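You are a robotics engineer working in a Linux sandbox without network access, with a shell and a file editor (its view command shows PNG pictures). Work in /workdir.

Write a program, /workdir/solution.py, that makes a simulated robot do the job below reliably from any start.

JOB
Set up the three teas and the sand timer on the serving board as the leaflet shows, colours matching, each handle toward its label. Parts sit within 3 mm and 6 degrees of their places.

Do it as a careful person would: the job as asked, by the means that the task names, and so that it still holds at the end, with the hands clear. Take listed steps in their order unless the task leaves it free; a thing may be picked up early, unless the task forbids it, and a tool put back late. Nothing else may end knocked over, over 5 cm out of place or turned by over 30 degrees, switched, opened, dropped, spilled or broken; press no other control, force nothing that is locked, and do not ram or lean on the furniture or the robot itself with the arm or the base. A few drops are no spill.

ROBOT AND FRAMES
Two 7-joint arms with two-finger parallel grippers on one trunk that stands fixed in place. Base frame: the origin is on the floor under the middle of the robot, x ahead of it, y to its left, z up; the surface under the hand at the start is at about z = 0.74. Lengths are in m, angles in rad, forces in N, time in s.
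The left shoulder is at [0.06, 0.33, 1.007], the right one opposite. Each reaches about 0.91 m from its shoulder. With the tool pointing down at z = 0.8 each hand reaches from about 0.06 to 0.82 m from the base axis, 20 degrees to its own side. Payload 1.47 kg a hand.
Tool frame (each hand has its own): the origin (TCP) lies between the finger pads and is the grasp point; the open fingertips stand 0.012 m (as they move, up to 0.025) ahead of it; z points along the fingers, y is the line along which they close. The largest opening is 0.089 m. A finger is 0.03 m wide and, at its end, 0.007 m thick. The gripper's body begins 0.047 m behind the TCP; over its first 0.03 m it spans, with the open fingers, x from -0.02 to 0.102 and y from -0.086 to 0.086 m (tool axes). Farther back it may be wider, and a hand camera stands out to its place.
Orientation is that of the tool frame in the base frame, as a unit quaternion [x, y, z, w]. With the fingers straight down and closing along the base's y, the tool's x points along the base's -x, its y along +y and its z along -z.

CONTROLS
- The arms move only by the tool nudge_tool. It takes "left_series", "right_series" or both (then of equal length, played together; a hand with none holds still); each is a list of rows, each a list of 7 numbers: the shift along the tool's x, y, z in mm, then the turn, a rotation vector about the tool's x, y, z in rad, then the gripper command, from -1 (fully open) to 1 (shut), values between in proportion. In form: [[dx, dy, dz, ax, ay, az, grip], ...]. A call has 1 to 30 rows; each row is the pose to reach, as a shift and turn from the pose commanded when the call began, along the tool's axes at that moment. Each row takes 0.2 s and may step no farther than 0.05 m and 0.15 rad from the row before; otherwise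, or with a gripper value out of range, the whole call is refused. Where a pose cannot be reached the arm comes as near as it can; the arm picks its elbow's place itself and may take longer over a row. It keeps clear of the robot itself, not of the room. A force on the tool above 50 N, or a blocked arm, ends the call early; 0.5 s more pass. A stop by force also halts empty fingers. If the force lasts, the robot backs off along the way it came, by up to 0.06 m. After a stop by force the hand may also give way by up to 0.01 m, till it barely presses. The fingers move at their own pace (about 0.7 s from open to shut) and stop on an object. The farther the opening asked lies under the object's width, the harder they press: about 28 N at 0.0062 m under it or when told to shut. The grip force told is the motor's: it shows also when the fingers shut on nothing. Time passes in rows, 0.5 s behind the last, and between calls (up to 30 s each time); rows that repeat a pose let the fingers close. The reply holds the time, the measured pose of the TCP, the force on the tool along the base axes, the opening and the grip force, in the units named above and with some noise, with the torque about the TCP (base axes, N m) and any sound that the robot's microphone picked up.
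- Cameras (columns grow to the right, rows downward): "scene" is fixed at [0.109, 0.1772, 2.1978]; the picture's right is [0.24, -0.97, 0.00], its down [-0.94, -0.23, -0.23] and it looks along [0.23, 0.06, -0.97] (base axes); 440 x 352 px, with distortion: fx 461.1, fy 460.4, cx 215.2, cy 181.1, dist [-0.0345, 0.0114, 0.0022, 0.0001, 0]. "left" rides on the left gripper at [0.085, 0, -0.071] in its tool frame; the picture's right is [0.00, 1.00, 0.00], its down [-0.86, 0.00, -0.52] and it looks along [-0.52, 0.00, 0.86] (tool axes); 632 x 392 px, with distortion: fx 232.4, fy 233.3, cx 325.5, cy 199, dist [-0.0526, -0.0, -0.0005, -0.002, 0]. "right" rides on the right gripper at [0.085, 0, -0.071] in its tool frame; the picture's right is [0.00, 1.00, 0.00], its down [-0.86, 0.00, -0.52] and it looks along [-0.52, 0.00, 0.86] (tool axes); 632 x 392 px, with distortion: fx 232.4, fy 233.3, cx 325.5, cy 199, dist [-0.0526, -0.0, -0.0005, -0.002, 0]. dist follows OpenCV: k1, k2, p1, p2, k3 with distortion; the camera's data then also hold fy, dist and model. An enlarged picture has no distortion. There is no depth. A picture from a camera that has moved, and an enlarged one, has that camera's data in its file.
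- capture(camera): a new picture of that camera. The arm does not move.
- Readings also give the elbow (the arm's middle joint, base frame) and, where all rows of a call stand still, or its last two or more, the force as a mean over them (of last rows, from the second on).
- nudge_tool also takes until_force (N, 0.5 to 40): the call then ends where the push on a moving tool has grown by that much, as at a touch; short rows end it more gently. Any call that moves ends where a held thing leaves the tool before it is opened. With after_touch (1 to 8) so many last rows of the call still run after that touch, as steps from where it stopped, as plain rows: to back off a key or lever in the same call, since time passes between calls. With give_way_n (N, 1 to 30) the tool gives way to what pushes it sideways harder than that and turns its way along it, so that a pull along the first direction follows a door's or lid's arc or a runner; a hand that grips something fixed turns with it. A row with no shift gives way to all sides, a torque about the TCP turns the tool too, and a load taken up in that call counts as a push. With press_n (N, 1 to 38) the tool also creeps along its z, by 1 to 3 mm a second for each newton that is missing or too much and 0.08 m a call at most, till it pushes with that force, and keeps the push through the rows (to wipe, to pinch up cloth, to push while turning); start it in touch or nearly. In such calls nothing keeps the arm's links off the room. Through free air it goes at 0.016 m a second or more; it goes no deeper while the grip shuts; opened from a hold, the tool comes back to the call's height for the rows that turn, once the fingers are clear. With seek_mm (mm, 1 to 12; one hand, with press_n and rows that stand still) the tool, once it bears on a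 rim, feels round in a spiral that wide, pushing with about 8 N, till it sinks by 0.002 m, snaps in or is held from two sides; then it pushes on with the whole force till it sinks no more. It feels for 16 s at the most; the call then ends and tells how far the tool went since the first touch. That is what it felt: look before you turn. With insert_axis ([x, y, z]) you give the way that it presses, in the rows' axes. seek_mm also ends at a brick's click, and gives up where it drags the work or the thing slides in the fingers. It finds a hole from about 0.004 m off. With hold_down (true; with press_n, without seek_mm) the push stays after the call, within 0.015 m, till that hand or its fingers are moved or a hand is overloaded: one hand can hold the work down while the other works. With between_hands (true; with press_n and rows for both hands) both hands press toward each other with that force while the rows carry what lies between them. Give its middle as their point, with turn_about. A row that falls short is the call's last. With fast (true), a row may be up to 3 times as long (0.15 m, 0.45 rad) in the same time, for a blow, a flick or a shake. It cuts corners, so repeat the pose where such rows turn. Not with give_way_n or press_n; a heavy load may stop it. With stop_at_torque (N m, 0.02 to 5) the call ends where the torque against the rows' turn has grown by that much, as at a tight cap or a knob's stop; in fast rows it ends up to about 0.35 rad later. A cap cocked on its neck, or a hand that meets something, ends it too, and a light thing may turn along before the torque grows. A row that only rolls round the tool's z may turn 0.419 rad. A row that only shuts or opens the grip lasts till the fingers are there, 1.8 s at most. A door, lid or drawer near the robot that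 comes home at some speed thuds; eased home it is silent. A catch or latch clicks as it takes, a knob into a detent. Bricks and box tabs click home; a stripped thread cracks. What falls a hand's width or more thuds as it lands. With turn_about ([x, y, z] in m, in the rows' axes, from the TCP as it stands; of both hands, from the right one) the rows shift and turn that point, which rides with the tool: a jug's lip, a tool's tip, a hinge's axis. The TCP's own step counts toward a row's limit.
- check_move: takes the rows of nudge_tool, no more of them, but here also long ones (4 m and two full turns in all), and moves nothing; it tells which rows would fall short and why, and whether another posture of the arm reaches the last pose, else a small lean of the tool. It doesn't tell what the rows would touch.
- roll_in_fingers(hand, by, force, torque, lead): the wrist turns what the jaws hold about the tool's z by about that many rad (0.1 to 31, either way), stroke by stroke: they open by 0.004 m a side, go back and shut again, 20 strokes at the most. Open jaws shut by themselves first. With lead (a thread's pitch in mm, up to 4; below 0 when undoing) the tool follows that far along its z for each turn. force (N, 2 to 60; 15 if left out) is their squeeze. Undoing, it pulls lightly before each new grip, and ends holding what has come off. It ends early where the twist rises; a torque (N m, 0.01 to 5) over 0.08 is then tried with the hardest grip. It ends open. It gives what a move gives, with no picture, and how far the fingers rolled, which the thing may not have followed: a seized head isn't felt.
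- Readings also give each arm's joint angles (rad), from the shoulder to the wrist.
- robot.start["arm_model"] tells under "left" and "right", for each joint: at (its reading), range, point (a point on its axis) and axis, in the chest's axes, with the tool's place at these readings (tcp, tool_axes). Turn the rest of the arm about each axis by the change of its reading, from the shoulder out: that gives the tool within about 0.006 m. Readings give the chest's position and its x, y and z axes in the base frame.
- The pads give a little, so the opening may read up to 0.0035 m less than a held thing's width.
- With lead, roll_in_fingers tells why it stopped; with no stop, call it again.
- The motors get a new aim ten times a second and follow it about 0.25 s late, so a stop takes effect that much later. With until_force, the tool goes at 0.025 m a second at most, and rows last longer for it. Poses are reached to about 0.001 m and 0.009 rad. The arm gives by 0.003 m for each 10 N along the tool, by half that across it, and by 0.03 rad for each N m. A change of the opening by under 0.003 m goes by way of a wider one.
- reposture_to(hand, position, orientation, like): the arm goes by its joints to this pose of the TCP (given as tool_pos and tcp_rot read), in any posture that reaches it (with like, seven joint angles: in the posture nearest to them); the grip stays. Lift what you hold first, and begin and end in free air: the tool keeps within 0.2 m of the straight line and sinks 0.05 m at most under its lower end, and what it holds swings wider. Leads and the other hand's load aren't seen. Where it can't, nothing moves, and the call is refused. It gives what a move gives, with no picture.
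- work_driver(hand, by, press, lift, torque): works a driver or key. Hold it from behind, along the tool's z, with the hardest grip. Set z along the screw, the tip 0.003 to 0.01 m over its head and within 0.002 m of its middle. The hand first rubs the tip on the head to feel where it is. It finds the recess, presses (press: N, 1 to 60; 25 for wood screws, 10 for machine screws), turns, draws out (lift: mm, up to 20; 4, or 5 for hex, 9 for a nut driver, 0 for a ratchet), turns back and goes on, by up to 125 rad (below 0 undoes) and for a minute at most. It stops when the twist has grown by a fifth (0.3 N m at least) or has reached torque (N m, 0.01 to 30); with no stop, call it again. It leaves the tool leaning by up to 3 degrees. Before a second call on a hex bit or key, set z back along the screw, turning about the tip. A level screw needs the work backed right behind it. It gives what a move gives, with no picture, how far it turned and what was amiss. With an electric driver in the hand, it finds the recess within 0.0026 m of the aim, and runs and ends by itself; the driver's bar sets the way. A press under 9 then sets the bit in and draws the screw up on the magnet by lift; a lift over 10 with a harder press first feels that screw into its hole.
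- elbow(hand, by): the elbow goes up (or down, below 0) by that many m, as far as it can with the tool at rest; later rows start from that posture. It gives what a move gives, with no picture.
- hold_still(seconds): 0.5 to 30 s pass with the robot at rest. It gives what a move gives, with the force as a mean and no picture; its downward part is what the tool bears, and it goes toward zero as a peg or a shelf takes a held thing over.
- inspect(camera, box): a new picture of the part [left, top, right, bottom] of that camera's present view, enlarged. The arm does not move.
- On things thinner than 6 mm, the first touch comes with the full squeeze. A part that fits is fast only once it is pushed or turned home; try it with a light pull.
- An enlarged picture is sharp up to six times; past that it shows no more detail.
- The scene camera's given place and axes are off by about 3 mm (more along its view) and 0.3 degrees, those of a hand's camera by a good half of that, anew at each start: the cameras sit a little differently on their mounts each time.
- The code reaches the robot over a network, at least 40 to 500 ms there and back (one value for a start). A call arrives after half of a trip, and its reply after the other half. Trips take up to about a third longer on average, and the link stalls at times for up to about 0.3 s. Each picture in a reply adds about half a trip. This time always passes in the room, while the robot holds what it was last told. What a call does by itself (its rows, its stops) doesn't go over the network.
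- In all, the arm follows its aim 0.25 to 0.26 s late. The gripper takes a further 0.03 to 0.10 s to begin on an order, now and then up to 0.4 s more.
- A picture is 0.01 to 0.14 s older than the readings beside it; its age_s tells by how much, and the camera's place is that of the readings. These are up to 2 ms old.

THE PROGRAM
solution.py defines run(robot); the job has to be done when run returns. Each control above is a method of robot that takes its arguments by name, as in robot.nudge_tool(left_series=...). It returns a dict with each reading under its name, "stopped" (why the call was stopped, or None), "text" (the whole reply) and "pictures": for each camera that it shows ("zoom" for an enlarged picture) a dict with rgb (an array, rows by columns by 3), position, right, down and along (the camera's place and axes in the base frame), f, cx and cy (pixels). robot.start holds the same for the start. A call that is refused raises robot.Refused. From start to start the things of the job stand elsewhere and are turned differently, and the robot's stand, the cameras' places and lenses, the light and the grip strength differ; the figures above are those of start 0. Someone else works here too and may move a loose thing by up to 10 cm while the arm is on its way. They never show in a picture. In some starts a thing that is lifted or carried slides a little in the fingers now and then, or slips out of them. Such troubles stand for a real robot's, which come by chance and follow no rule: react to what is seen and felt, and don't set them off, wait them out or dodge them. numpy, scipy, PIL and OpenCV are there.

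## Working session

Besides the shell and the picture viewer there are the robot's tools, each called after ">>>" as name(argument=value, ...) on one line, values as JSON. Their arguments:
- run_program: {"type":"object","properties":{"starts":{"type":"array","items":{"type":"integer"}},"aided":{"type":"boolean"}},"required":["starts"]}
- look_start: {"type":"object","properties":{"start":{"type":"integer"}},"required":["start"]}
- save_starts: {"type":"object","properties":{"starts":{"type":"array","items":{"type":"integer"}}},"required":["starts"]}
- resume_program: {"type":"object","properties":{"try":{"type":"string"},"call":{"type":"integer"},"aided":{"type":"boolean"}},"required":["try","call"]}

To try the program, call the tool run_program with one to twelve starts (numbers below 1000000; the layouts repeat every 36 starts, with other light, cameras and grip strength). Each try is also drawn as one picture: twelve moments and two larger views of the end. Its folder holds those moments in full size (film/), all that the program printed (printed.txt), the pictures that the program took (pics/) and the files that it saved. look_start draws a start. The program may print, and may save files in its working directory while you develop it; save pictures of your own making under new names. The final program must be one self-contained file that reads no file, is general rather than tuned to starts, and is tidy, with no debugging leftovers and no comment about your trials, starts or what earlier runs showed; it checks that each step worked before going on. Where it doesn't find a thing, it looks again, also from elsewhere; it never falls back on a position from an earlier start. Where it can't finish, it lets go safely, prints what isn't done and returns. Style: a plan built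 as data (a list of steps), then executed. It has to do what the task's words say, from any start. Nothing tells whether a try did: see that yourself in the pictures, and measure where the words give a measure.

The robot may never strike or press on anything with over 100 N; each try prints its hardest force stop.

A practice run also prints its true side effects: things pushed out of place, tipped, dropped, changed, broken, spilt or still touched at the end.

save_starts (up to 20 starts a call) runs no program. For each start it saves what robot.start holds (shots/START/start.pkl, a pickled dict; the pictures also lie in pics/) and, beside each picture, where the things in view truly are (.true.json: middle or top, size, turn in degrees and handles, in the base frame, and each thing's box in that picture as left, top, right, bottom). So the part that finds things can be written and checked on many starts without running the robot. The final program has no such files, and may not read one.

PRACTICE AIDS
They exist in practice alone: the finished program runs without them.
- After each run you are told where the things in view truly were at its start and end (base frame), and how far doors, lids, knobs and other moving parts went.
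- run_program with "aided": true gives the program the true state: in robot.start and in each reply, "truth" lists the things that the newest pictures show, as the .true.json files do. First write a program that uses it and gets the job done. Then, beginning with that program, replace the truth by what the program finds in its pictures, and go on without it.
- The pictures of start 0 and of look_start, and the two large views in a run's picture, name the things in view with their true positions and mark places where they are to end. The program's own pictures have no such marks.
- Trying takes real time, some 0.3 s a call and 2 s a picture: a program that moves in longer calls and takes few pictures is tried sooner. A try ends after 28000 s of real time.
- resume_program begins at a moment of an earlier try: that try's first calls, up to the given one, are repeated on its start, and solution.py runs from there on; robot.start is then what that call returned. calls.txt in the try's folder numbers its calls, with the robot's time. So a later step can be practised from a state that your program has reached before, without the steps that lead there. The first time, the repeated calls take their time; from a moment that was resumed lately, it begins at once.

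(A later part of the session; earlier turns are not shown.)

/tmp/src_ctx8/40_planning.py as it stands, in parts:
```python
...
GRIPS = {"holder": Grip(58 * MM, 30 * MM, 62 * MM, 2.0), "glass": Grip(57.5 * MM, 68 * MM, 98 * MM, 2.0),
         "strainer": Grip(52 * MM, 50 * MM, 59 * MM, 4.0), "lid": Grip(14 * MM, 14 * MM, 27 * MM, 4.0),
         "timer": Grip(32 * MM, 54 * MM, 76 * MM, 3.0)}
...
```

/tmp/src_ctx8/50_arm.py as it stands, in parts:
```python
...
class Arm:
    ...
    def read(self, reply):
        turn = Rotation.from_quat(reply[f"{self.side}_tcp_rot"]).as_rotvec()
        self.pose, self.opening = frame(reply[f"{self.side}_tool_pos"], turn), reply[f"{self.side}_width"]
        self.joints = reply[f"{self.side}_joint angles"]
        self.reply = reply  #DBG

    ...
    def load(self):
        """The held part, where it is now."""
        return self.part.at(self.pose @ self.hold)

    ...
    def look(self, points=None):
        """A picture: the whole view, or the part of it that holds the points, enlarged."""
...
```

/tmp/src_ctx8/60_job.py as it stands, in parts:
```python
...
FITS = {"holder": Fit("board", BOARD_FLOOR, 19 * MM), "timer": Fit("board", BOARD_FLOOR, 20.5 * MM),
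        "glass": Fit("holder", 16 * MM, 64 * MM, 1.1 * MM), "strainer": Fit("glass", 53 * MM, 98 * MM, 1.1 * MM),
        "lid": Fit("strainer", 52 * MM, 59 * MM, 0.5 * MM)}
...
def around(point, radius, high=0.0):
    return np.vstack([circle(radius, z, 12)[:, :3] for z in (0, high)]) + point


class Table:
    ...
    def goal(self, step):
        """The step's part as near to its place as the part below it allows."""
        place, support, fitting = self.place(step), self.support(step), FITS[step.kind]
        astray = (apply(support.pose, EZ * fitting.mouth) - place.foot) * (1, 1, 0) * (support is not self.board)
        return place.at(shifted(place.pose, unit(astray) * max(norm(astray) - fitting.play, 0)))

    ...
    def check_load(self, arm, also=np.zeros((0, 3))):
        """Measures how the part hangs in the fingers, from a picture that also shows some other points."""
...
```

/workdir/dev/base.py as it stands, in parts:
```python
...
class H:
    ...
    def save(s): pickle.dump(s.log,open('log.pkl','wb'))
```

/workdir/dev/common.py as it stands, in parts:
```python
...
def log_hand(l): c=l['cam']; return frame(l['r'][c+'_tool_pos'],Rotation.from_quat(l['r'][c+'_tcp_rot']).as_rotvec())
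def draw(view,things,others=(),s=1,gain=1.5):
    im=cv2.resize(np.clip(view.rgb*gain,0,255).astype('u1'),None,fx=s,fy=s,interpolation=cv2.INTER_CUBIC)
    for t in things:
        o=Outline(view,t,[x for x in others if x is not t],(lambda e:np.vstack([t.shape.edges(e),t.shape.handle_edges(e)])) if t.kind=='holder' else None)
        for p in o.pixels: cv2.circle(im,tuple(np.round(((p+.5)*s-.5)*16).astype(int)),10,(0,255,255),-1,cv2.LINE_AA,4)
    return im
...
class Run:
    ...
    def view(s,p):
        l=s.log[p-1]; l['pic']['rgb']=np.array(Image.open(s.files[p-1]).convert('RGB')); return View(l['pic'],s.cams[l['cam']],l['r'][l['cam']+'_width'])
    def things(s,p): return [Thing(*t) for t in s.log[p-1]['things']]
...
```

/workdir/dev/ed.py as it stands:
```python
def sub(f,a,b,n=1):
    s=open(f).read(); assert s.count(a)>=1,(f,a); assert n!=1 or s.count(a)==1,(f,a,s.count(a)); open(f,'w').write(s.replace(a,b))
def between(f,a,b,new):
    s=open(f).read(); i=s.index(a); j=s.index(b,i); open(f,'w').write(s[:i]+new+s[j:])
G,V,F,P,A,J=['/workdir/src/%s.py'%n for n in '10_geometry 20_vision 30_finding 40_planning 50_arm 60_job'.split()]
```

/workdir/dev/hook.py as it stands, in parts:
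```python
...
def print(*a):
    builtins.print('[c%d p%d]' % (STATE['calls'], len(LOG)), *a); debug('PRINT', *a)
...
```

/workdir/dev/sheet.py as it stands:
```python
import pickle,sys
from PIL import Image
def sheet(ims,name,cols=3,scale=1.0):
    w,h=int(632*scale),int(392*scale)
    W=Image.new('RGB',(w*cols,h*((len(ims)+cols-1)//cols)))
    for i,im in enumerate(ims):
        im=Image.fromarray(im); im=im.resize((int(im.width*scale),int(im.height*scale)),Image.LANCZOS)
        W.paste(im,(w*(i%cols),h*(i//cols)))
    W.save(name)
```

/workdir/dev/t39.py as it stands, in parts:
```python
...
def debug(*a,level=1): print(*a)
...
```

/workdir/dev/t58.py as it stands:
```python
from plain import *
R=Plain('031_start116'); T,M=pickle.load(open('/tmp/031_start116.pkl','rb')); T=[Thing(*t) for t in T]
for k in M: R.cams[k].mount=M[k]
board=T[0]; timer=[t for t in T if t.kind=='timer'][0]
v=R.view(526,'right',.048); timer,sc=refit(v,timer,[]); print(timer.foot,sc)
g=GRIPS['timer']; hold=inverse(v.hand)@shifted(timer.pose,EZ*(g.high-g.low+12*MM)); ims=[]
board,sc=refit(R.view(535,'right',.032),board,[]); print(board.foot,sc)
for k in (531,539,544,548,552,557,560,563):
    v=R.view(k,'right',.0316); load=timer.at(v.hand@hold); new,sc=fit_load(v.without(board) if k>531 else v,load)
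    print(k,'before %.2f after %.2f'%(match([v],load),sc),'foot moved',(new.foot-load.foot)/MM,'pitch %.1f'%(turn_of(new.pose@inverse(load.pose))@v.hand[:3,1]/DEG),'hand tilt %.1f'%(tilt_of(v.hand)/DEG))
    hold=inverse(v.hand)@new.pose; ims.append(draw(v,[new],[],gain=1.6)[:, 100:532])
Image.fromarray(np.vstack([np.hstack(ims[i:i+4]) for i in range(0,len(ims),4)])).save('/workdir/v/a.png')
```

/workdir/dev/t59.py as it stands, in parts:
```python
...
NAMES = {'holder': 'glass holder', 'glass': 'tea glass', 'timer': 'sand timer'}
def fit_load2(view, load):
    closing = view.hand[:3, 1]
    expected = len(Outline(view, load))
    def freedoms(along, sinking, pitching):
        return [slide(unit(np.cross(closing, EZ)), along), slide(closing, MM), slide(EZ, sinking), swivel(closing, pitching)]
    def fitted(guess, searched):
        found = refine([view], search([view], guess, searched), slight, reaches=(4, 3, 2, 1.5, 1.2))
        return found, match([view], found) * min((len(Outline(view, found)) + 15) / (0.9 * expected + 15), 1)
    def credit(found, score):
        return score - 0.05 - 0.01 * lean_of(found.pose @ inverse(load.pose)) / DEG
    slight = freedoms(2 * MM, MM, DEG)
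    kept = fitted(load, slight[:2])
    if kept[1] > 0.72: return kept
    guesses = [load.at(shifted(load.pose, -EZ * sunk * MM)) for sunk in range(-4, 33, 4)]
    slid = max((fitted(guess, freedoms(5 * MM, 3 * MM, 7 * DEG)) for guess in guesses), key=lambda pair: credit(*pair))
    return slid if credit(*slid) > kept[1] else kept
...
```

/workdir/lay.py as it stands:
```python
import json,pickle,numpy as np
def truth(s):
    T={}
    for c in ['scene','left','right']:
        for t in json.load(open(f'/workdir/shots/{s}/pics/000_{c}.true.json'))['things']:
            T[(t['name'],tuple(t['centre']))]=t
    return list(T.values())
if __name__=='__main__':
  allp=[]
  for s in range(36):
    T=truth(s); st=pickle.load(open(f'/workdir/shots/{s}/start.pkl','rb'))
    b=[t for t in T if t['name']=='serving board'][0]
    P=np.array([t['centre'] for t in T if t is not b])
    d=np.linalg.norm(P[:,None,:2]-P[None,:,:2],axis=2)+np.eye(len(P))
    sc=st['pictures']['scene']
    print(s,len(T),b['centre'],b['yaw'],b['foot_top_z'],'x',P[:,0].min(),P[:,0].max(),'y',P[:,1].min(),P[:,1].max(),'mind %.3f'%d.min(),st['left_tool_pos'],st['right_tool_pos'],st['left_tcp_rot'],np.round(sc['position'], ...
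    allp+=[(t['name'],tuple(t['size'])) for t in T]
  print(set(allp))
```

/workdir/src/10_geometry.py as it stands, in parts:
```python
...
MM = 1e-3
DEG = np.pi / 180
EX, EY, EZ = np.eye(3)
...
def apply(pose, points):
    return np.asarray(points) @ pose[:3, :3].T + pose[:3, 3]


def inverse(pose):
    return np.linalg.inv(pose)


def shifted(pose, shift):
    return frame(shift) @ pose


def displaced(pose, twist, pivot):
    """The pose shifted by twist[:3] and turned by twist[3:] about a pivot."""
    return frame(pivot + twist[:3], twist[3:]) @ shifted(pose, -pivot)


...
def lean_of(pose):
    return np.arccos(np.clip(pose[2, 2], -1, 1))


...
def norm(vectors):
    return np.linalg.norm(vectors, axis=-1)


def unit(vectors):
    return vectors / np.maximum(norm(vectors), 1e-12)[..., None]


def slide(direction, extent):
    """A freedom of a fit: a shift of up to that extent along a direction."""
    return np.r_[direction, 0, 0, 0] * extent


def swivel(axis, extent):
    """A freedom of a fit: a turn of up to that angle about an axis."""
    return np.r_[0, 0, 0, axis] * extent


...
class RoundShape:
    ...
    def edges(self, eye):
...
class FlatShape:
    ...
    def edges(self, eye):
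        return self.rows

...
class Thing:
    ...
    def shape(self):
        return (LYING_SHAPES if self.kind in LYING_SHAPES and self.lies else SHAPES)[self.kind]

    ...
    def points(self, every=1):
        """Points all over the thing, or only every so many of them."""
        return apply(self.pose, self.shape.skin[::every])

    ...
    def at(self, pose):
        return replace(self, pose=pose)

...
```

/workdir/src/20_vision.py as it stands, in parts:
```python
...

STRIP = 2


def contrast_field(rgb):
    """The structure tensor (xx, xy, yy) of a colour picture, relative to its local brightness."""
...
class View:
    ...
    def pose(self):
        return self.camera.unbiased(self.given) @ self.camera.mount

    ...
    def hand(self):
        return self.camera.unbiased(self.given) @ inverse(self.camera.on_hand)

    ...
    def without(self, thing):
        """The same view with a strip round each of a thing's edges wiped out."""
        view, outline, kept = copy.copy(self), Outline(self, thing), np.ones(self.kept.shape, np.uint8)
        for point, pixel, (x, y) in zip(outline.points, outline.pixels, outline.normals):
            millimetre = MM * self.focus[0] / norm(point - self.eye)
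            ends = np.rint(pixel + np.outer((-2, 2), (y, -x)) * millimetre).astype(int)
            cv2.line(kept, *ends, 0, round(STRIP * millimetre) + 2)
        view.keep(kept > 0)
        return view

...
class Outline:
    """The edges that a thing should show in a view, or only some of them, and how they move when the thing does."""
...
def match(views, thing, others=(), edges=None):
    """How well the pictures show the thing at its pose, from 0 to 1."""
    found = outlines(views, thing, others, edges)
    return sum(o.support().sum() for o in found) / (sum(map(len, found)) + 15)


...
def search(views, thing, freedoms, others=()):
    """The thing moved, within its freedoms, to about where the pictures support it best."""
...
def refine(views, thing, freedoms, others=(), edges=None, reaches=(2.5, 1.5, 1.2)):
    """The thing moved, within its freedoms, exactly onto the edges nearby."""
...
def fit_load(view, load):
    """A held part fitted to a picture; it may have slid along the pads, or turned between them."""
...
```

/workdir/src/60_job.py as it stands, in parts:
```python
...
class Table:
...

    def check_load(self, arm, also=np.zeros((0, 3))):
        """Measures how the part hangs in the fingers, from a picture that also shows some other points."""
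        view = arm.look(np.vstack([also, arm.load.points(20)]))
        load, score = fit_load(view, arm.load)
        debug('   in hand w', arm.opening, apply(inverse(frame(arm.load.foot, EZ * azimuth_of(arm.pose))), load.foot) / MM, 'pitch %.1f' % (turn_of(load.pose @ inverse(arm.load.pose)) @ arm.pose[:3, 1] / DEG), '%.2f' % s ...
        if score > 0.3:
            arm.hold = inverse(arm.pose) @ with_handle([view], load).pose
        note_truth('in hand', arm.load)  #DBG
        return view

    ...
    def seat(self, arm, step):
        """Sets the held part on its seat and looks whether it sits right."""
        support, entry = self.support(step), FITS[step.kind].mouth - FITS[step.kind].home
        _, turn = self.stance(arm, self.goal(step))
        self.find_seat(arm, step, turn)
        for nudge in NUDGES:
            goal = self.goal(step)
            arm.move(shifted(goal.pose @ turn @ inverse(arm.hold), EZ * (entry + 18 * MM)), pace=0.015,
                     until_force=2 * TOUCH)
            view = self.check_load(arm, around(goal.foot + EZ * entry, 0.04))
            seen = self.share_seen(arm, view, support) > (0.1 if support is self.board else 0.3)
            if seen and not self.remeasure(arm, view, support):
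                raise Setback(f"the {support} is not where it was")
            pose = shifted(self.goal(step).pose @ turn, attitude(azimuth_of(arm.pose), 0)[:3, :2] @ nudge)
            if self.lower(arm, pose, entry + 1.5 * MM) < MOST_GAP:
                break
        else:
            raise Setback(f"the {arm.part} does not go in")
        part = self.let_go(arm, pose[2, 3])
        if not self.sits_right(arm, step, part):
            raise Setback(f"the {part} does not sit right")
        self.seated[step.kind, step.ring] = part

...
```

```bash
cd /workdir/dev && cat > t60.py <<'E'
import pickle,numpy as np
np.set_printoptions(suppress=True,precision=1,linewidth=200)
A=pickle.load(open('/tmp/t59.pkl','rb')); n=np.linalg.norm
K=[k for k in ('old','wipe','both') if k in A[0]]
for kind in ('holder','glass','strainer','lid','timer'):
  for over in (True,False):
    B=[a for a in A if a['kind']==kind and a['over']==over]
    if not B: continue
    print(kind,'over' if over else 'lift',len(B),'prior %.2f'%np.sqrt(np.mean([n(a['prior'])**2 for a in B])),*['| %s rms %.2f max %.1f lean>1: %d score min %.2f med %.2f'%(k,np.sqrt(np.mean([n(a[k][0])**2 for a in B])),max(n(a[k][0]) for a in B),sum(abs(a[k][1]-a['ttilt'])>1.2 for a in B),min(a[k][2] for a in B),np.median([a[k][2] for a in B])) for k in K])
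for a in A:
    if max(n(a[k][0]) for k in K)>1.7 or n(a['prior'])>2.5 or max(abs(a[k][1]-a['ttilt']) for k in K)>1.3 or (a['kind']=='timer' and a['over'] and a['tilt']>14): print(a['d'],a['p'],a['kind'],int(a['over']),'t%.0f'%a['tilt'],'prior',a['prior'],a['ttilt'],*['|%s %.1f %.2f'%(a[k][0],a[k][1],a[k][2]) for k in K])
E
python t60.py
```

```text
holder over 137 prior 0.83 | old rms 0.65 max 1.5 lean>1: 1 score min 0.50 med 0.60 | wipe rms 0.65 max 1.5 lean>1: 2 score min 0.43 med 0.55 | both rms 0.66 max 1.7 lean>1: 2 score min 0.43 med 0.55
holder lift 1 prior 2.04 | old rms 1.93 max 1.9 lean>1: 0 score min 0.60 med 0.60 | wipe rms 1.93 max 1.9 lean>1: 0 score min 0.60 med 0.60 | both rms 1.93 max 1.9 lean>1: 0 score min 0.60 med 0.60
glass over 123 prior 0.67 | old rms 0.58 max 1.2 lean>1: 0 score min 0.61 med 0.70 | wipe rms 0.58 max 1.2 lean>1: 0 score min 0.59 med 0.67 | both rms 0.58 max 1.2 lean>1: 0 score min 0.57 med 0.67
strainer over 122 prior 0.56 | old rms 0.57 max 1.1 lean>1: 0 score min 0.44 med 0.63 | wipe rms 0.57 max 1.1 lean>1: 0 score min 0.38 med 0.59 | both rms 0.57 max 1.1 lean>1: 0 score min 0.38 med 0.59
lid over 121 prior 0.65 | old rms 0.62 max 1.8 lean>1: 1 score min 0.51 med 0.59 | wipe rms 0.62 max 1.8 lean>1: 1 score min 0.44 med 0.52 | both rms 0.62 max 1.8 lean>1: 1 score min 0.44 med 0.52
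lid lift 3 prior 2.97 | old rms 0.98 max 1.2 lean>1: 1 score min 0.55 med 0.65 | wipe rms 0.98 max 1.2 lean>1: 1 score min 0.55 med 0.65 | both rms 0.98 max 1.2 lean>1: 1 score min 0.55 med 0.65
timer over 59 prior 0.57 | old rms 0.59 max 1.4 lean>1: 4 score min 0.45 med 0.56 | wipe rms 0.57 max 1.1 lean>1: 3 score min 0.35 med 0.46 | both rms 0.57 max 1.1 lean>1: 3 score min 0.35 med 0.46
timer lift 71 prior 3.35 | old rms 2.21 max 13.4 lean>1: 15 score min 0.14 med 0.62 | wipe rms 2.21 max 13.4 lean>1: 15 score min 0.14 med 0.62 | both rms 2.21 max 13.4 lean>1: 15 score min 0.14 med 0.62
016_start10 27 holder 0 t10 prior [1.8 0.5 0.8] 0 |[ 1.9  0.4 -0.2] 0.2 0.60 |[ 1.9  0.4 -0.2] 0.2 0.60 |[ 1.9  0.4 -0.2] 0.2 0.60
016_start16 99 timer 1 t25 prior [-0.2  0.2  0.2] 1 |[-0.1  0.3  0.3] 0.2 0.62 |[-0.2  0.3  0.3] 0.1 0.46 |[-0.2  0.3  0.3] 0.1 0.46
016_start20 97 timer 1 t15 prior [ 0.4 -0.5 -0.4] 1 |[ 0.3 -0.5 -0.4] 0.1 0.60 |[ 0.3 -0.5 -0.4] 0.1 0.49 |[ 0.3 -0.5 -0.4] 0.1 0.49
016_start8 99 timer 1 t30 prior [ 0.2 -0.3 -0.2] 1 |[0.9 1.  0.1] 2.3 0.66 |[ 0.2 -0.3 -0.1] 0.3 0.45 |[ 0.2 -0.3 -0.1] 0.3 0.45
017_start54 31 holder 1 t5 prior [0.9 1.5 4.6] 1 |[0.2 0.9 0.6] 1.3 0.64 |[0.2 0.9 0.6] 1.3 0.54 |[0.2 0.9 0.6] 1.3 0.54
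017_start55 93 timer 1 t20 prior [ 0.3 -0.5  0.2] 0 |[ 0.3 -0.5  0.2] 0.2 0.62 |[ 0.4 -0.5  0.2] 0.2 0.45 |[ 0.4 -0.5  0.2] 0.2 0.45
017_start59 99 timer 1 t15 prior [-0.2  0.   0.2] 0 |[-0.1  0.1  0.3] 0.1 0.61 |[-0.1  0.1  0.2] 0.1 0.51 |[-0.1  0.1  0.2] 0.1 0.51
024_start42 69 glass 1 t20 prior [ 2.2  1.8 -0.1] 1 |[-0.   0.1 -0.1] 1.7 0.72 |[-0.   0.1 -0.1] 1.7 0.69 |[-0.   0.1 -0.1] 1.7 0.69
024_start53 108 timer 1 t20 prior [ 0.1 -0.5 -0. ] 0 |[ 0.1 -0.5 -0. ] 0.2 0.60 |[ 0.2 -0.5 -0. ] 0.1 0.43 |[ 0.2 -0.5 -0. ] 0.1 0.43
024_start70 76 lid 0 t5 prior [0.3 0.2 3. ] 0 |[ 0.2  0.1 -0.3] 0.4 0.70 |[ 0.2  0.1 -0.3] 0.4 0.70 |[ 0.2  0.1 -0.3] 0.4 0.70
027_start103 104 timer 0 t0 prior [-0.5  0.2  0.1] 180 |[-0.2 -0.   0.2] 0.1 0.72 |[-0.2 -0.   0.2] 0.1 0.72 |[-0.2 -0.   0.2] 0.1 0.72
027_start103 106 timer 1 t0 prior [-0.4  0.2  0. ] 180 |[-0.3 -0.1  0.2] 0.3 0.61 |[-0.3 -0.   0.1] 0.3 0.49 |[-0.3 -0.   0.1] 0.3 0.49
027_start107 88 lid 1 t0 prior [-1.1  0.4 -0.5] 3 |[-0.4  0.1 -0.5] 0.2 0.52 |[-0.4  0.  -0.5] 0.2 0.46 |[-0.4  0.  -0.5] 0.2 0.46
027_start109 39 holder 1 t10 prior [1.1 1.3 1.2] 2 |[0.4 1.4 0.5] 0.1 0.54 |[0.4 1.3 0.5] 0.1 0.47 |[0.4 1.3 0.5] 0.1 0.47
028_start42 127 timer 0 t45 prior [ 2.2 -0.2 -0. ] 3 |[1.5 0.7 0.2] 0.3 0.62 |[1.5 0.7 0.2] 0.3 0.62 |[1.5 0.7 0.2] 0.3 0.62
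028_start42 145 timer 0 t-35 prior [-0.4 -2.6  1.4] 5 |[-1.8 -2.  -1. ] 0.5 0.19 |[-1.8 -2.  -1. ] 0.5 0.19 |[-1.8 -2.  -1. ] 0.5 0.19
028_start53 95 lid 0 t52 prior [-0.6 -0.5 -2.1] 2 |[-0.7 -0.3 -0.9] 0.3 0.55 |[-0.7 -0.3 -0.9] 0.3 0.55 |[-0.7 -0.3 -0.9] 0.3 0.55
028_start53 110 timer 0 t45 prior [-1.2  0.2 -0.4] 0 |[1.4 2.9 0.3] 5.5 0.72 |[1.4 2.9 0.3] 5.5 0.72 |[1.4 2.9 0.3] 5.5 0.72
028_start53 112 timer 0 t39 prior [1.3 3.2 0.5] 6 |[1.2 3.4 0.4] 0.1 0.73 |[1.2 3.4 0.4] 0.1 0.73 |[1.2 3.4 0.4] 0.1 0.73
028_start53 117 timer 1 t20 prior [-0.6  0.2 -0.3] 0 |[-0.6  0.3 -0.3] 0.2 0.63 |[-0.6  0.3 -0.3] 0.2 0.48 |[-0.6  0.3 -0.3] 0.2 0.48
030_start53 113 timer 0 t-35 prior [-0.5 -0.  -0.3] 180 |[ 0.9 -0.2  0.3] 1.7 0.62 |[ 0.9 -0.2  0.3] 1.7 0.62 |[ 0.9 -0.2  0.3] 1.7 0.62
030_start53 118 timer 0 t20 prior [ 0.2 -0.4 -0.3] 180 |[-0.1 -0.4 -0.6] 0.1 0.73 |[-0.1 -0.4 -0.6] 0.1 0.73 |[-0.1 -0.4 -0.6] 0.1 0.73
030_start53 120 timer 1 t20 prior [0.  0.1 0.4] 180 |[0.  0.1 0.2] 0.2 0.56 |[0.  0.1 0.3] 0.2 0.43 |[0.  0.1 0.3] 0.2 0.43
030_start58 35 holder 1 t30 prior [-0.2 -0.3 -0.2] 0 |[-0.1 -0.2 -0.2] 0.4 0.68 |[-0.7 -0.7  0.3] 2.5 0.57 |[-1.1 -0.9 -0.9] 1.6 0.55
030_start58 101 timer 0 t-45 prior [-0.7  1.   0.1] 180 |[-0.2  0.   0.2] 0.4 0.46 |[-0.2  0.   0.2] 0.4 0.46 |[-0.2  0.   0.2] 0.4 0.46
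030_start58 115 timer 0 t-34 prior [-19.6  -7.3  -3.1] 0 |[-8.  -3.7 -4.4] 10.3 0.31 |[-8.  -3.7 -4.4] 10.3 0.31 |[-8.  -3.7 -4.4] 10.3 0.28
030_start66 146 timer 0 t-50 prior [-6.7 13.9  0.2] 179 |[-5.4 12.2  0.3] 0.3 0.14 |[-5.4 12.2  0.3] 0.3 0.14 |[-5.4 12.2  0.3] 0.3 0.14
030_start66 160 timer 0 t-43 prior [-4.7 -3.4  0.9] 2 |[0.9 0.9 0.4] 0.4 0.47 |[0.9 0.9 0.4] 0.4 0.47 |[0.9 0.9 0.4] 0.4 0.47
030_start69 452 lid 0 t5 prior [ 0.  -0.3  3.5] 0 |[-0.3 -0.2 -1.1] 1.1 0.65 |[-0.3 -0.2 -1.1] 1.1 0.65 |[-0.3 -0.2 -1.1] 1.1 0.65
030_start69 454 lid 1 t6 prior [-0.6  0.7 -1.6] 1 |[-0.5  0.7 -1.6] 0.0 0.58 |[-0.5  0.6 -1.6] 0.0 0.47 |[-0.5  0.6 -1.6] 0.0 0.47
030_start69 465 timer 0 t-60 prior [-2.1  0.2 -0. ] 179 |[-0.2  0.7 -0. ] 0.3 0.30 |[-0.2  0.7 -0. ] 0.3 0.30 |[-0.2  0.7 -0. ] 0.3 0.30
030_start69 481 timer 0 t-41 prior [-3.3 -0.1 -1.1] 179 |[-1.4  0.4 -1.2] 0.3 0.43 |[-1.4  0.4 -1.2] 0.3 0.43 |[-1.4  0.4 -1.2] 0.3 0.43
030_start69 484 timer 0 t-10 prior [ 0.5  0.2 -0. ] 180 |[0.4 0.1 0.1] 0.4 0.62 |[0.4 0.1 0.1] 0.4 0.62 |[0.4 0.1 0.1] 0.4 0.62
030_start69 486 timer 1 t-10 prior [ 0.1 -0.3 -0.1] 180 |[ 0.  -0.6 -0. ] 0.2 0.59 |[ 0.1 -0.6 -0. ] 0.2 0.48 |[ 0.1 -0.6 -0. ] 0.2 0.48
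030_start71 157 timer 0 t-35 prior [ 0.2  0.4 -0.3] 179 |[1.5 0.2 0.3] 1.6 0.50 |[1.5 0.2 0.3] 1.6 0.50 |[1.5 0.2 0.3] 1.6 0.50
```

```bash
cd /workdir/dev && cat > t61.py <<'E'
from common import *
ims=[]
for d,p in (('028_start53',110),('028_start42',127),('030_start58',35),('030_start58',115)):
    R=Run(d); v=R.view(p); load=R.load(p)[0]; load=load.at(v.hand@inverse(log_hand(R.log[p-1]))@load.pose)
    n,sc=fit_load(v,load); k=refine([v],load,[slide(EX,.002),slide(EY,.002),slide(EZ,.001)])
    print(d,p,'angle %.0f'%(np.arccos(unit(v.eye-load.foot)[2])/DEG),'kept %.2f n%d'%(match([v],k),len(Outline(v,k))),'new %.2f n%d'%(sc,len(Outline(v,n))))
    ims.append(np.vstack([draw(v,[x],[],gain=1.6)[:,100:532] for x in (k,n)]))
Image.fromarray(np.hstack(ims)).save('/workdir/v/a.png')
E
python t61.py
```

```text
028_start53 110 angle 2 kept 0.37 n49 new 0.72 n70
028_start42 127 angle 1 kept 0.20 n41 new 0.62 n42
030_start58 35 angle 12 kept 0.68 n187 new 0.68 n188
030_start58 115 angle 57 kept 0.09 n45 new 0.31 n33
```

View /workdir/v/a.png

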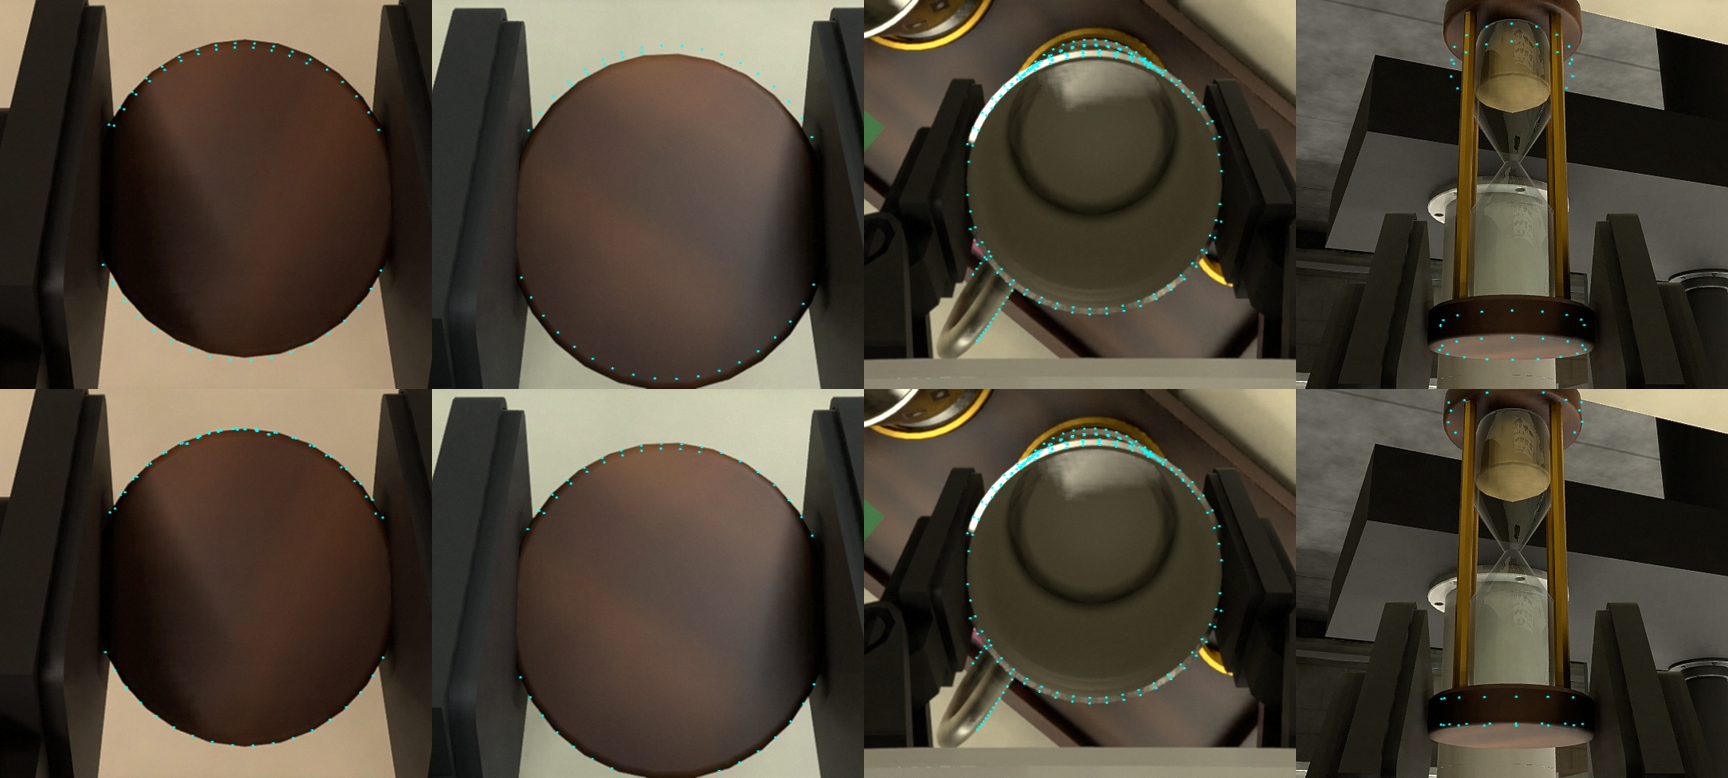

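```bash
cd /workdir/dev && python - <<'E'
from ed import *
s=open(V).read(); open('/tmp/old_fit_load.txt','w').write(s[s.index('def fit_load'):].replace('def fit_load','def fit_load_old'))
open(V,'w').write(s[:s.index('def fit_load')]+'''def fit_load(view, load, behind=None):
    """A held part fitted to a picture; it may have slid along the pads, or turned between them.

    The edges of a thing behind it are no sign of that, and a turn can't be told where the part is seen end on.
    """
    closing = view.hand[:3, 1]
    end_on = abs(unit(view.eye - load.foot) @ load.pose[:3, 2]) > np.cos(13 * DEG)

    def freedoms(along, sinking, pitching):
        return [slide(unit(np.cross(closing, EZ)), along), slide(closing, MM), slide(EZ, sinking),
                swivel(closing, pitching)]

    def fitted(views, guess, searched):
        found = refine(views, search(views, guess, searched), slight, reaches=(4, 3, 2, 1.5, 1.2))
        return found, match(views, found)

    def credit(found, score):
        return score - 0.05 - 0.01 * lean_of(found.pose @ inverse(load.pose)) / DEG

    slight, wide = freedoms(2 * MM, MM, DEG), freedoms(5 * MM, 3 * MM, DEG if end_on else 7 * DEG)
    kept = fitted([view], load, slight[:2])
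    if kept[1] > 0.72:
        return kept
    clean = view.without(behind) if behind else view
    guesses = [load.at(shifted(load.pose, -EZ * sunk * MM)) for sunk in range(-4, 33, 4)]
    slid = max((fitted([clean], guess, wide) for guess in guesses), key=lambda pair: credit(*pair))
    return slid if credit(*slid) > kept[1] else kept
''')
sub(V,"STRIP = 2\n\n\n","")
sub(V,"round(STRIP * millimetre) + 2","round(2 * millimetre) + 2")
sub(V,"The same view with a strip round each of a thing's edges wiped out.","The same view with a strip, some two millimetres wide, wiped out along each of a thing's edges.")
between(J,"    def check_load","        debug('   in hand w'",'''    def check_load(self, arm, also=np.zeros((0, 3)), behind=None):
        """Measures how the part hangs in the fingers, from a picture that also shows some other points."""
        view = arm.look(np.vstack([also, arm.load.points(20)]))
        load, score = fit_load(view, arm.load, behind)
''')
sub(J,"around(goal.foot + EZ * entry, 0.04))","around(goal.foot + EZ * entry, 0.04), support)")
sub('t58.py',"fit_load(v.without(board) if k>531 else v,load)","fit_load(v,load,board if k>531 else None)")
sub('t58.py',"ims=[]","ims=[]; hold[1,3]+=float(sys.argv[1])*MM")
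E
for y in 0 -1.5; do python t58.py $y; done
cat > t62.py <<'E'
from common import *
from multiprocessing import Pool
exec(open('/tmp/old_fit_load.txt').read())
A=pickle.load(open('/tmp/t59.pkl','rb')); rng=np.random.default_rng(1)
real=[(a,None) for a in A if norm(a['prior'])>2.3 and a['ttilt']<90 or a['tilt']>24 and a['kind'] in('timer','holder') and a['over'] or (a['d'],a['p'])==('028_start53',110)]
O=[a for a in A if a['over'] and norm(a['prior'])<1.2]
syn=[(a,(rng.uniform(-3,3),rng.uniform(0,8),rng.uniform(-3,3)*(i%2))) for k in GRIPS for i,a in enumerate(rng.permutation([a for a in O if a['kind']==k])[:24])]
def work(x):
    a,pert=x; R=Run(a['d']); p=a['p']; v=R.view(p); load=R.load(p)[0]; load=load.at(v.hand@inverse(log_hand(R.log[p-1]))@load.pose)
    S=min([t for t in R.things(p) if t.kind==FITS[load.kind].below],key=lambda t:norm((t.foot-load.foot)[:2])) if a['over'] else None
    if pert is None: start=load; cen=lambda x:apply(x.pose,[0,-.0153*(x.kind=='holder'),x.shape.height/2]); err=lambda n:(cen(n)-cen(load))/MM+a['prior']
    else:
        c=v.hand[:3,1]; start=load.at(displaced(load.pose,np.r_[unit(np.cross(c,EZ))*pert[0]*MM+EZ*pert[1]*MM,c*pert[2]*DEG],v.hand[:3,3])); err=lambda n:(n.foot-load.foot)/MM-a['old'][3]
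    return a,pert,[(err(n),lean_of(n.pose)/DEG,sc) for n,sc in (fit_load_old(v,start),fit_load(v,start,S))]
out=Pool(2).map(work,real+syn,1); np.set_printoptions(precision=1)
for a,pert,r in out:
    if pert is None: print(a['d'],a['p'],a['kind'],int(a['over']),'t%.0f'%a['tilt'],a['prior'],a['ttilt'],*['|%s %.1f %.2f'%x for x in r])
for k in GRIPS:
    B=[x for x in out if x[1] is not None and x[0]['kind']==k]
    print(k,*['| xy med %.1f >1.2: %d z>2: %d'%(np.median([norm(x[2][i][0][:2]) for x in B]),sum(norm(x[2][i][0][:2])>1.2 for x in B),sum(abs(x[2][i][0][2])>2 for x in B)) for i in(0,1)])
E
export OMP_NUM_THREADS=1; time python t62.py
```

```text
[0.76   0.0205 0.74  ] 0.7609027417838375
[0.6425 0.1458 0.74  ] 0.562439590184888
531 before 0.25 after 0.48 foot moved [ 0.4619  0.9781 -0.0768] pitch -0.0 hand tilt 29.9
539 before 0.46 after 0.47 foot moved [-0.0056  0.0969 -0.0452] pitch -0.0 hand tilt 29.9
544 before 0.47 after 0.48 foot moved [-0.0701 -0.0314 -0.0438] pitch -0.0 hand tilt 27.2
548 before 0.38 after 0.42 foot moved [-0.2238 -0.5315 -0.0499] pitch -0.2 hand tilt 24.2
552 before 0.41 after 0.42 foot moved [-0.0679  0.0968  0.0192] pitch -0.0 hand tilt 19.7
557 before 0.42 after 0.42 foot moved [-0.2493  0.2193 -0.0347] pitch 0.0 hand tilt 15.2
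560 before 0.50 after 0.54 foot moved [ 0.2755 -0.3101  0.1296] pitch -0.3 hand tilt 9.5
563 before 0.49 after 0.52 foot moved [0.0916 0.321  0.1053] pitch -0.2 hand tilt 3.2
[0.76   0.0205 0.74  ] 0.7609027417838375
[0.6425 0.1458 0.74  ] 0.562439590184888
531 before 0.19 after 0.48 foot moved [ 1.753   0.2325 -0.085 ] pitch -0.0 hand tilt 29.9
539 before 0.46 after 0.47 foot moved [-0.0036  0.1099 -0.0496] pitch 0.0 hand tilt 29.9
544 before 0.47 after 0.48 foot moved [-0.0134  0.0521 -0.0548] pitch 0.0 hand tilt 27.2
548 before 0.36 after 0.41 foot moved [-0.3179 -0.619  -0.0233] pitch -0.2 hand tilt 24.2
552 before 0.41 after 0.41 foot moved [-0.0367  0.0889 -0.0132] pitch -0.0 hand tilt 19.7
557 before 0.41 after 0.42 foot moved [-0.2523  0.2848 -0.0529] pitch 0.0 hand tilt 15.2
560 before 0.49 after 0.53 foot moved [ 0.2154 -0.411   0.0601] pitch -0.2 hand tilt 9.5
563 before 0.48 after 0.51 foot moved [0.1427 0.2939 0.0668] pitch -0.2 hand tilt 3.2
016_start16 99 timer 1 t25 [-0.2  0.2  0.2] 1 |[-0.1  0.3  0.3] 0.2 0.62 |[-0.1  0.3  0.3] 0.2 0.62
016_start22 33 holder 1 t30 [-0.3 -0.2 -0.1] 0 |[-0.3 -0.2  0.1] 0.2 0.69 |[-0.3 -0.2  0.1] 0.2 0.69
016_start8 99 timer 1 t30 [ 0.2 -0.3 -0.2] 1 |[0.9 1.  0.1] 2.3 0.66 |[ 0.2 -0.3 -0.1] 0.2 0.56
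017_start54 31 holder 1 t5 [0.9 1.5 4.6] 1 |[0.2 0.9 0.6] 1.3 0.64 |[0.2 0.9 0.6] 1.3 0.54
017_start60 41 holder 1 t25 [-0.5 -0.  -0.2] 0 |[-0.4  0.  -0.2] 0.3 0.76 |[-0.4  0.  -0.2] 0.3 0.76
024_start42 69 glass 1 t20 [ 2.2  1.8 -0.1] 1 |[-0.   0.1 -0.1] 1.7 0.72 |[ 0.3  0.1 -0.1] 0.9 0.63
024_start70 76 lid 0 t5 [0.3 0.2 3. ] 0 |[ 0.2  0.1 -0.3] 0.4 0.70 |[ 0.2  0.1 -0.3] 0.4 0.70
028_start42 145 timer 0 t-35 [-0.4 -2.6  1.4] 5 |[-1.8 -2.  -1. ] 0.5 0.19 |[-1.8 -2.  -1. ] 0.5 0.19
028_start53 110 timer 0 t45 [-1.2  0.2 -0.4] 0 |[1.4 2.9 0.3] 5.5 0.72 |[-0.7  0.3 -0.5] 0.2 0.61
028_start53 112 timer 0 t39 [1.3 3.2 0.5] 6 |[1.2 3.4 0.4] 0.1 0.73 |[1.2 3.4 0.4] 0.1 0.73
030_start58 35 holder 1 t30 [-0.2 -0.3 -0.2] 0 |[-0.1 -0.2 -0.2] 0.4 0.68 |[-0.1 -0.2 -0.2] 0.4 0.68
030_start58 115 timer 0 t-34 [-19.6  -7.3  -3.1] 0 |[-8.  -3.7 -4.4] 10.3 0.31 |[-8.  -3.7 -4.4] 10.3 0.31
030_start66 160 timer 0 t-43 [-4.7 -3.4  0.9] 2 |[0.9 0.9 0.4] 0.4 0.47 |[0.9 0.9 0.4] 0.4 0.47
030_start69 452 lid 0 t5 [ 0.  -0.3  3.5] 0 |[-0.3 -0.2 -1.1] 1.1 0.65 |[-0.3 -0.2 -1.1] 1.1 0.65
holder | xy med 0.1 >1.2: 0 z>2: 0 | xy med 0.1 >1.2: 0 z>2: 0
glass | xy med 0.0 >1.2: 0 z>2: 0 | xy med 0.0 >1.2: 0 z>2: 0
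strainer | xy med 0.2 >1.2: 0 z>2: 0 | xy med 0.7 >1.2: 1 z>2: 0
lid | xy med 0.1 >1.2: 0 z>2: 0 | xy med 0.2 >1.2: 2 z>2: 1
timer | xy med 0.3 >1.2: 3 z>2: 0 | xy med 0.3 >1.2: 2 z>2: 1
real	4m51.320s
user	8m23.786s
sys	0m27.535s
```

```bash
cd /workdir/dev && python - <<'E'
from ed import *
sub(V,"    return slid if credit(*slid) > kept[1] else kept\n","    return fitted([view], slid[0], slight[:2]) if credit(*slid) > kept[1] else kept\n")
sub('t62.py',"out=Pool(2).map(work,real+syn,1)","syn=[s for s in syn if s[0]['kind'] in('strainer','lid','timer')]\nout=Pool(2).map(work,real+syn,1)")
open('t62.py','a').write('''for a,pert,r in out:
    if pert is not None and (max(norm(x[0][:2]) for x in r)>.9): print(a['d'],a['p'],a['kind'],'t%.0f'%a['tilt'],np.array(pert),*['|%s %.1f %.2f'%x for x in r])
''')
E
export OMP_NUM_THREADS=1; python t62.py
```

```text
016_start16 99 timer 1 t25 [-0.2  0.2  0.2] 1 |[-0.1  0.3  0.3] 0.2 0.62 |[-0.1  0.3  0.3] 0.2 0.62
016_start22 33 holder 1 t30 [-0.3 -0.2 -0.1] 0 |[-0.3 -0.2  0.1] 0.2 0.69 |[-0.3 -0.2  0.1] 0.2 0.69
016_start8 99 timer 1 t30 [ 0.2 -0.3 -0.2] 1 |[0.9 1.  0.1] 2.3 0.66 |[ 0.2 -0.3 -0.1] 0.2 0.56
017_start54 31 holder 1 t5 [0.9 1.5 4.6] 1 |[0.2 0.9 0.6] 1.3 0.64 |[0.2 0.9 0.7] 1.3 0.63
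017_start60 41 holder 1 t25 [-0.5 -0.  -0.2] 0 |[-0.4  0.  -0.2] 0.3 0.76 |[-0.4  0.  -0.2] 0.3 0.76
024_start42 69 glass 1 t20 [ 2.2  1.8 -0.1] 1 |[-0.   0.1 -0.1] 1.7 0.72 |[ 0.3  0.1 -0.1] 0.9 0.63
024_start70 76 lid 0 t5 [0.3 0.2 3. ] 0 |[ 0.2  0.1 -0.3] 0.4 0.70 |[ 0.2  0.1 -0.3] 0.5 0.70
028_start42 145 timer 0 t-35 [-0.4 -2.6  1.4] 5 |[-1.8 -2.  -1. ] 0.5 0.19 |[-2. -2. -1.] 0.5 0.19
028_start53 110 timer 0 t45 [-1.2  0.2 -0.4] 0 |[1.4 2.9 0.3] 5.5 0.72 |[-0.7  0.3 -0.5] 0.2 0.61
028_start53 112 timer 0 t39 [1.3 3.2 0.5] 6 |[1.2 3.4 0.4] 0.1 0.73 |[1.2 3.4 0.4] 0.1 0.73
030_start58 35 holder 1 t30 [-0.2 -0.3 -0.2] 0 |[-0.1 -0.2 -0.2] 0.4 0.68 |[-0.1 -0.2 -0.2] 0.4 0.68
030_start58 115 timer 0 t-34 [-19.6  -7.3  -3.1] 0 |[-8.  -3.7 -4.4] 10.3 0.31 |[-8.1 -3.8 -4.6] 10.3 0.30
030_start66 160 timer 0 t-43 [-4.7 -3.4  0.9] 2 |[0.9 0.9 0.4] 0.4 0.47 |[1.  0.9 0.4] 0.4 0.46
030_start69 452 lid 0 t5 [ 0.  -0.3  3.5] 0 |[-0.3 -0.2 -1.1] 1.1 0.65 |[-0.3 -0.2 -1. ] 1.0 0.65
holder | xy med nan >1.2: 0 z>2: 0 | xy med nan >1.2: 0 z>2: 0
glass | xy med nan >1.2: 0 z>2: 0 | xy med nan >1.2: 0 z>2: 0
strainer | xy med 0.2 >1.2: 0 z>2: 0 | xy med 0.7 >1.2: 0 z>2: 0
lid | xy med 0.1 >1.2: 0 z>2: 0 | xy med 0.2 >1.2: 2 z>2: 1
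timer | xy med 0.3 >1.2: 3 z>2: 0 | xy med 0.2 >1.2: 2 z>2: 1
016_start12 76 strainer t-0 [ 1.9  3.7 -0. ] |[-0.7  0.4 -0.3] 0.6 0.66 |[-0.8  0.5 -0.4] 0.7 0.66
016_start8 75 strainer t-0 [0.9 2.2 0. ] |[-0.8  0.5 -0.4] 0.7 0.66 |[-0.9  0.5 -0.4] 0.8 0.66
024_start36 72 strainer t0 [-1.7  2.6  0.3] |[-0.9  0.3 -0.4] 0.5 0.63 |[-1.   0.4 -0.4] 0.5 0.63
030_start42 71 strainer t-0 [-0.6  2.8  0. ] |[-1.2  0.  -0.4] 0.8 0.65 |[-1.2  0.  -0.5] 0.7 0.65
030_start66 97 strainer t0 [1.2 2.5 0.1] |[-0.  0. -0.] 0.1 0.65 |[-0.9  0.5 -0.4] 0.7 0.65
028_start42 92 strainer t0 [-2.1  2.2 -0.5] |[-1.   0.1 -0.4] 0.5 0.61 |[-0.9  0.1 -0.4] 0.5 0.61
016_start32 68 strainer t0 [-0.2  6.4  0. ] |[-0.8  0.4 -0.3] 0.4 0.62 |[-0.9  0.4 -0.4] 0.4 0.62
017_start38 63 strainer t-0 [1.3 7.7 1.6] |[-0.4  0.  -0.2] 0.4 0.56 |[-0.9  0.  -0.4] 0.7 0.56
017_start38 87 lid t-0 [2.5 5.1 0. ] |[-1.1  0.  -0.4] 1.8 0.65 |[-1.2  0.  -0.5] 1.6 0.64
027_start103 95 lid t0 [-0.   1.4  1.9] |[0.1 0.  0.1] 0.2 0.61 |[1.3 0.4 1.3] 2.0 0.52
016_start16 99 timer t25 [2.6 1.3 0. ] |[ 1.2  4.  -0.3] 3.8 0.63 |[ 0.5 -1.   1.2] 0.1 0.47
024_start42 117 timer t-0 [ 2.   7.5 -0. ] |[-0.2 -0.8 -1. ] 0.6 0.48 |[-0.3 -0.9 -1. ] 0.5 0.48
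030_start71 177 timer t-0 [-1.3  1.8  1.6] |[-0.   0.1 -0.2] 0.2 0.54 |[ 0.9 -3.4  1.7] 1.2 0.40
030_start53 120 timer t20 [ 2.2  2.7 -1.1] |[3.8 4.8 0.7] 5.4 0.61 |[-0.  -0.  -0.1] 0.2 0.56
017_start60 104 timer t0 [-0.8  2.4 -0.7] |[-0.   0.3 -0.4] 0.3 0.56 |[ 0.5 -0.8  2.4] 0.6 0.43
028_start53 117 timer t20 [2.2 3.7 1.1] |[3.8 4.8 2. ] 4.5 0.66 |[-0.  -0.1 -0.3] 0.3 0.64
030_start66 166 timer t-0 [ 1.5  0.6 -2.2] |[-0.   0.2 -0.3] 0.2 0.62 |[-0.6  2.7  0.7] 2.6 0.40
numpy/_core/fromnumeric.py:3860: RuntimeWarning: Mean of empty slice.
  return _methods._mean(a, axis=axis, dtype=dtype,
numpy/_core/_methods.py:144: RuntimeWarning: invalid value encountered in scalar divide
  ret = ret.dtype.type(ret / rcount)
```

```bash
cd /workdir; ls; cat build.sh; wc -l src/*.py; ls dev | head -100; ls runs 2>/dev/null | tail -20
```

```text
build.sh
dev
lay.py
pics
plot.py
reach.py
runs
shots
solution.py
src
start0
v
cd /workdir
if [ -n "$1" ]; then cat src/*.py > solution.py; for h in "$@"; do cat dev/$h.py >> solution.py; done; else cat src/*.py | grep -v '#DBG' > solution.py; fi
python -c "import ast;ast.parse(open('solution.py').read())"
  329 src/10_geometry.py
  317 src/20_vision.py
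  280 src/30_finding.py
  316 src/40_planning.py
  137 src/50_arm.py
  533 src/60_job.py
 1912 total
base.py
bundle.py
cal.py
collect.py
common.py
dropall.py
drops.py
ed.py
elb.py
final_026.txt
final_031.txt
geo.py
geo2.py
grid.py
grid2.py
hand.py
hfit.py
hook.py
inj1.py
inj2.py
inj3.py
inject.py
judge.py
judge2.py
piv.py
plain.py
rel.py
rims.py
rims2.py
sheet.py
show.py
slides.py
slip.py
summ.py
t1.py
t10.py
t11.py
t12.py
t13.py
t14.py
t15.py
t16.py
t17.py
t18.py
t19.py
t2.py
t20.py
t21.py
t22.py
t23.py
t24.py
t25.py
t26.py
t27.py
t28.py
t29.py
t3.py
t30.py
t31.py
t32.py
t33.py
t34.py
t35.py
t36.py
t37.py
t38.py
t39.py
t4.py
t40.py
t41.py
t42.py
t43.py
t44.py
t45.py
t46.py
t47.py
t48.py
t49.py
t5.py
t50.py
t51.py
t52.py
t53.py
t54.py
t55.py
t56.py
t57.py
t58.py
t59.py
t6.py
t60.py
t61.py
t62.py
t6b.py
t7.py
t8.py
t9.py
028_start71
029_start33
030_start42
030_start53
030_start58
030_start66
030_start69
030_start71
031_start112
031_start113
031_start114
031_start115
031_start116
031_start117
031_start118
031_start119
031_start120
031_start121
031_start122
031_start141
```

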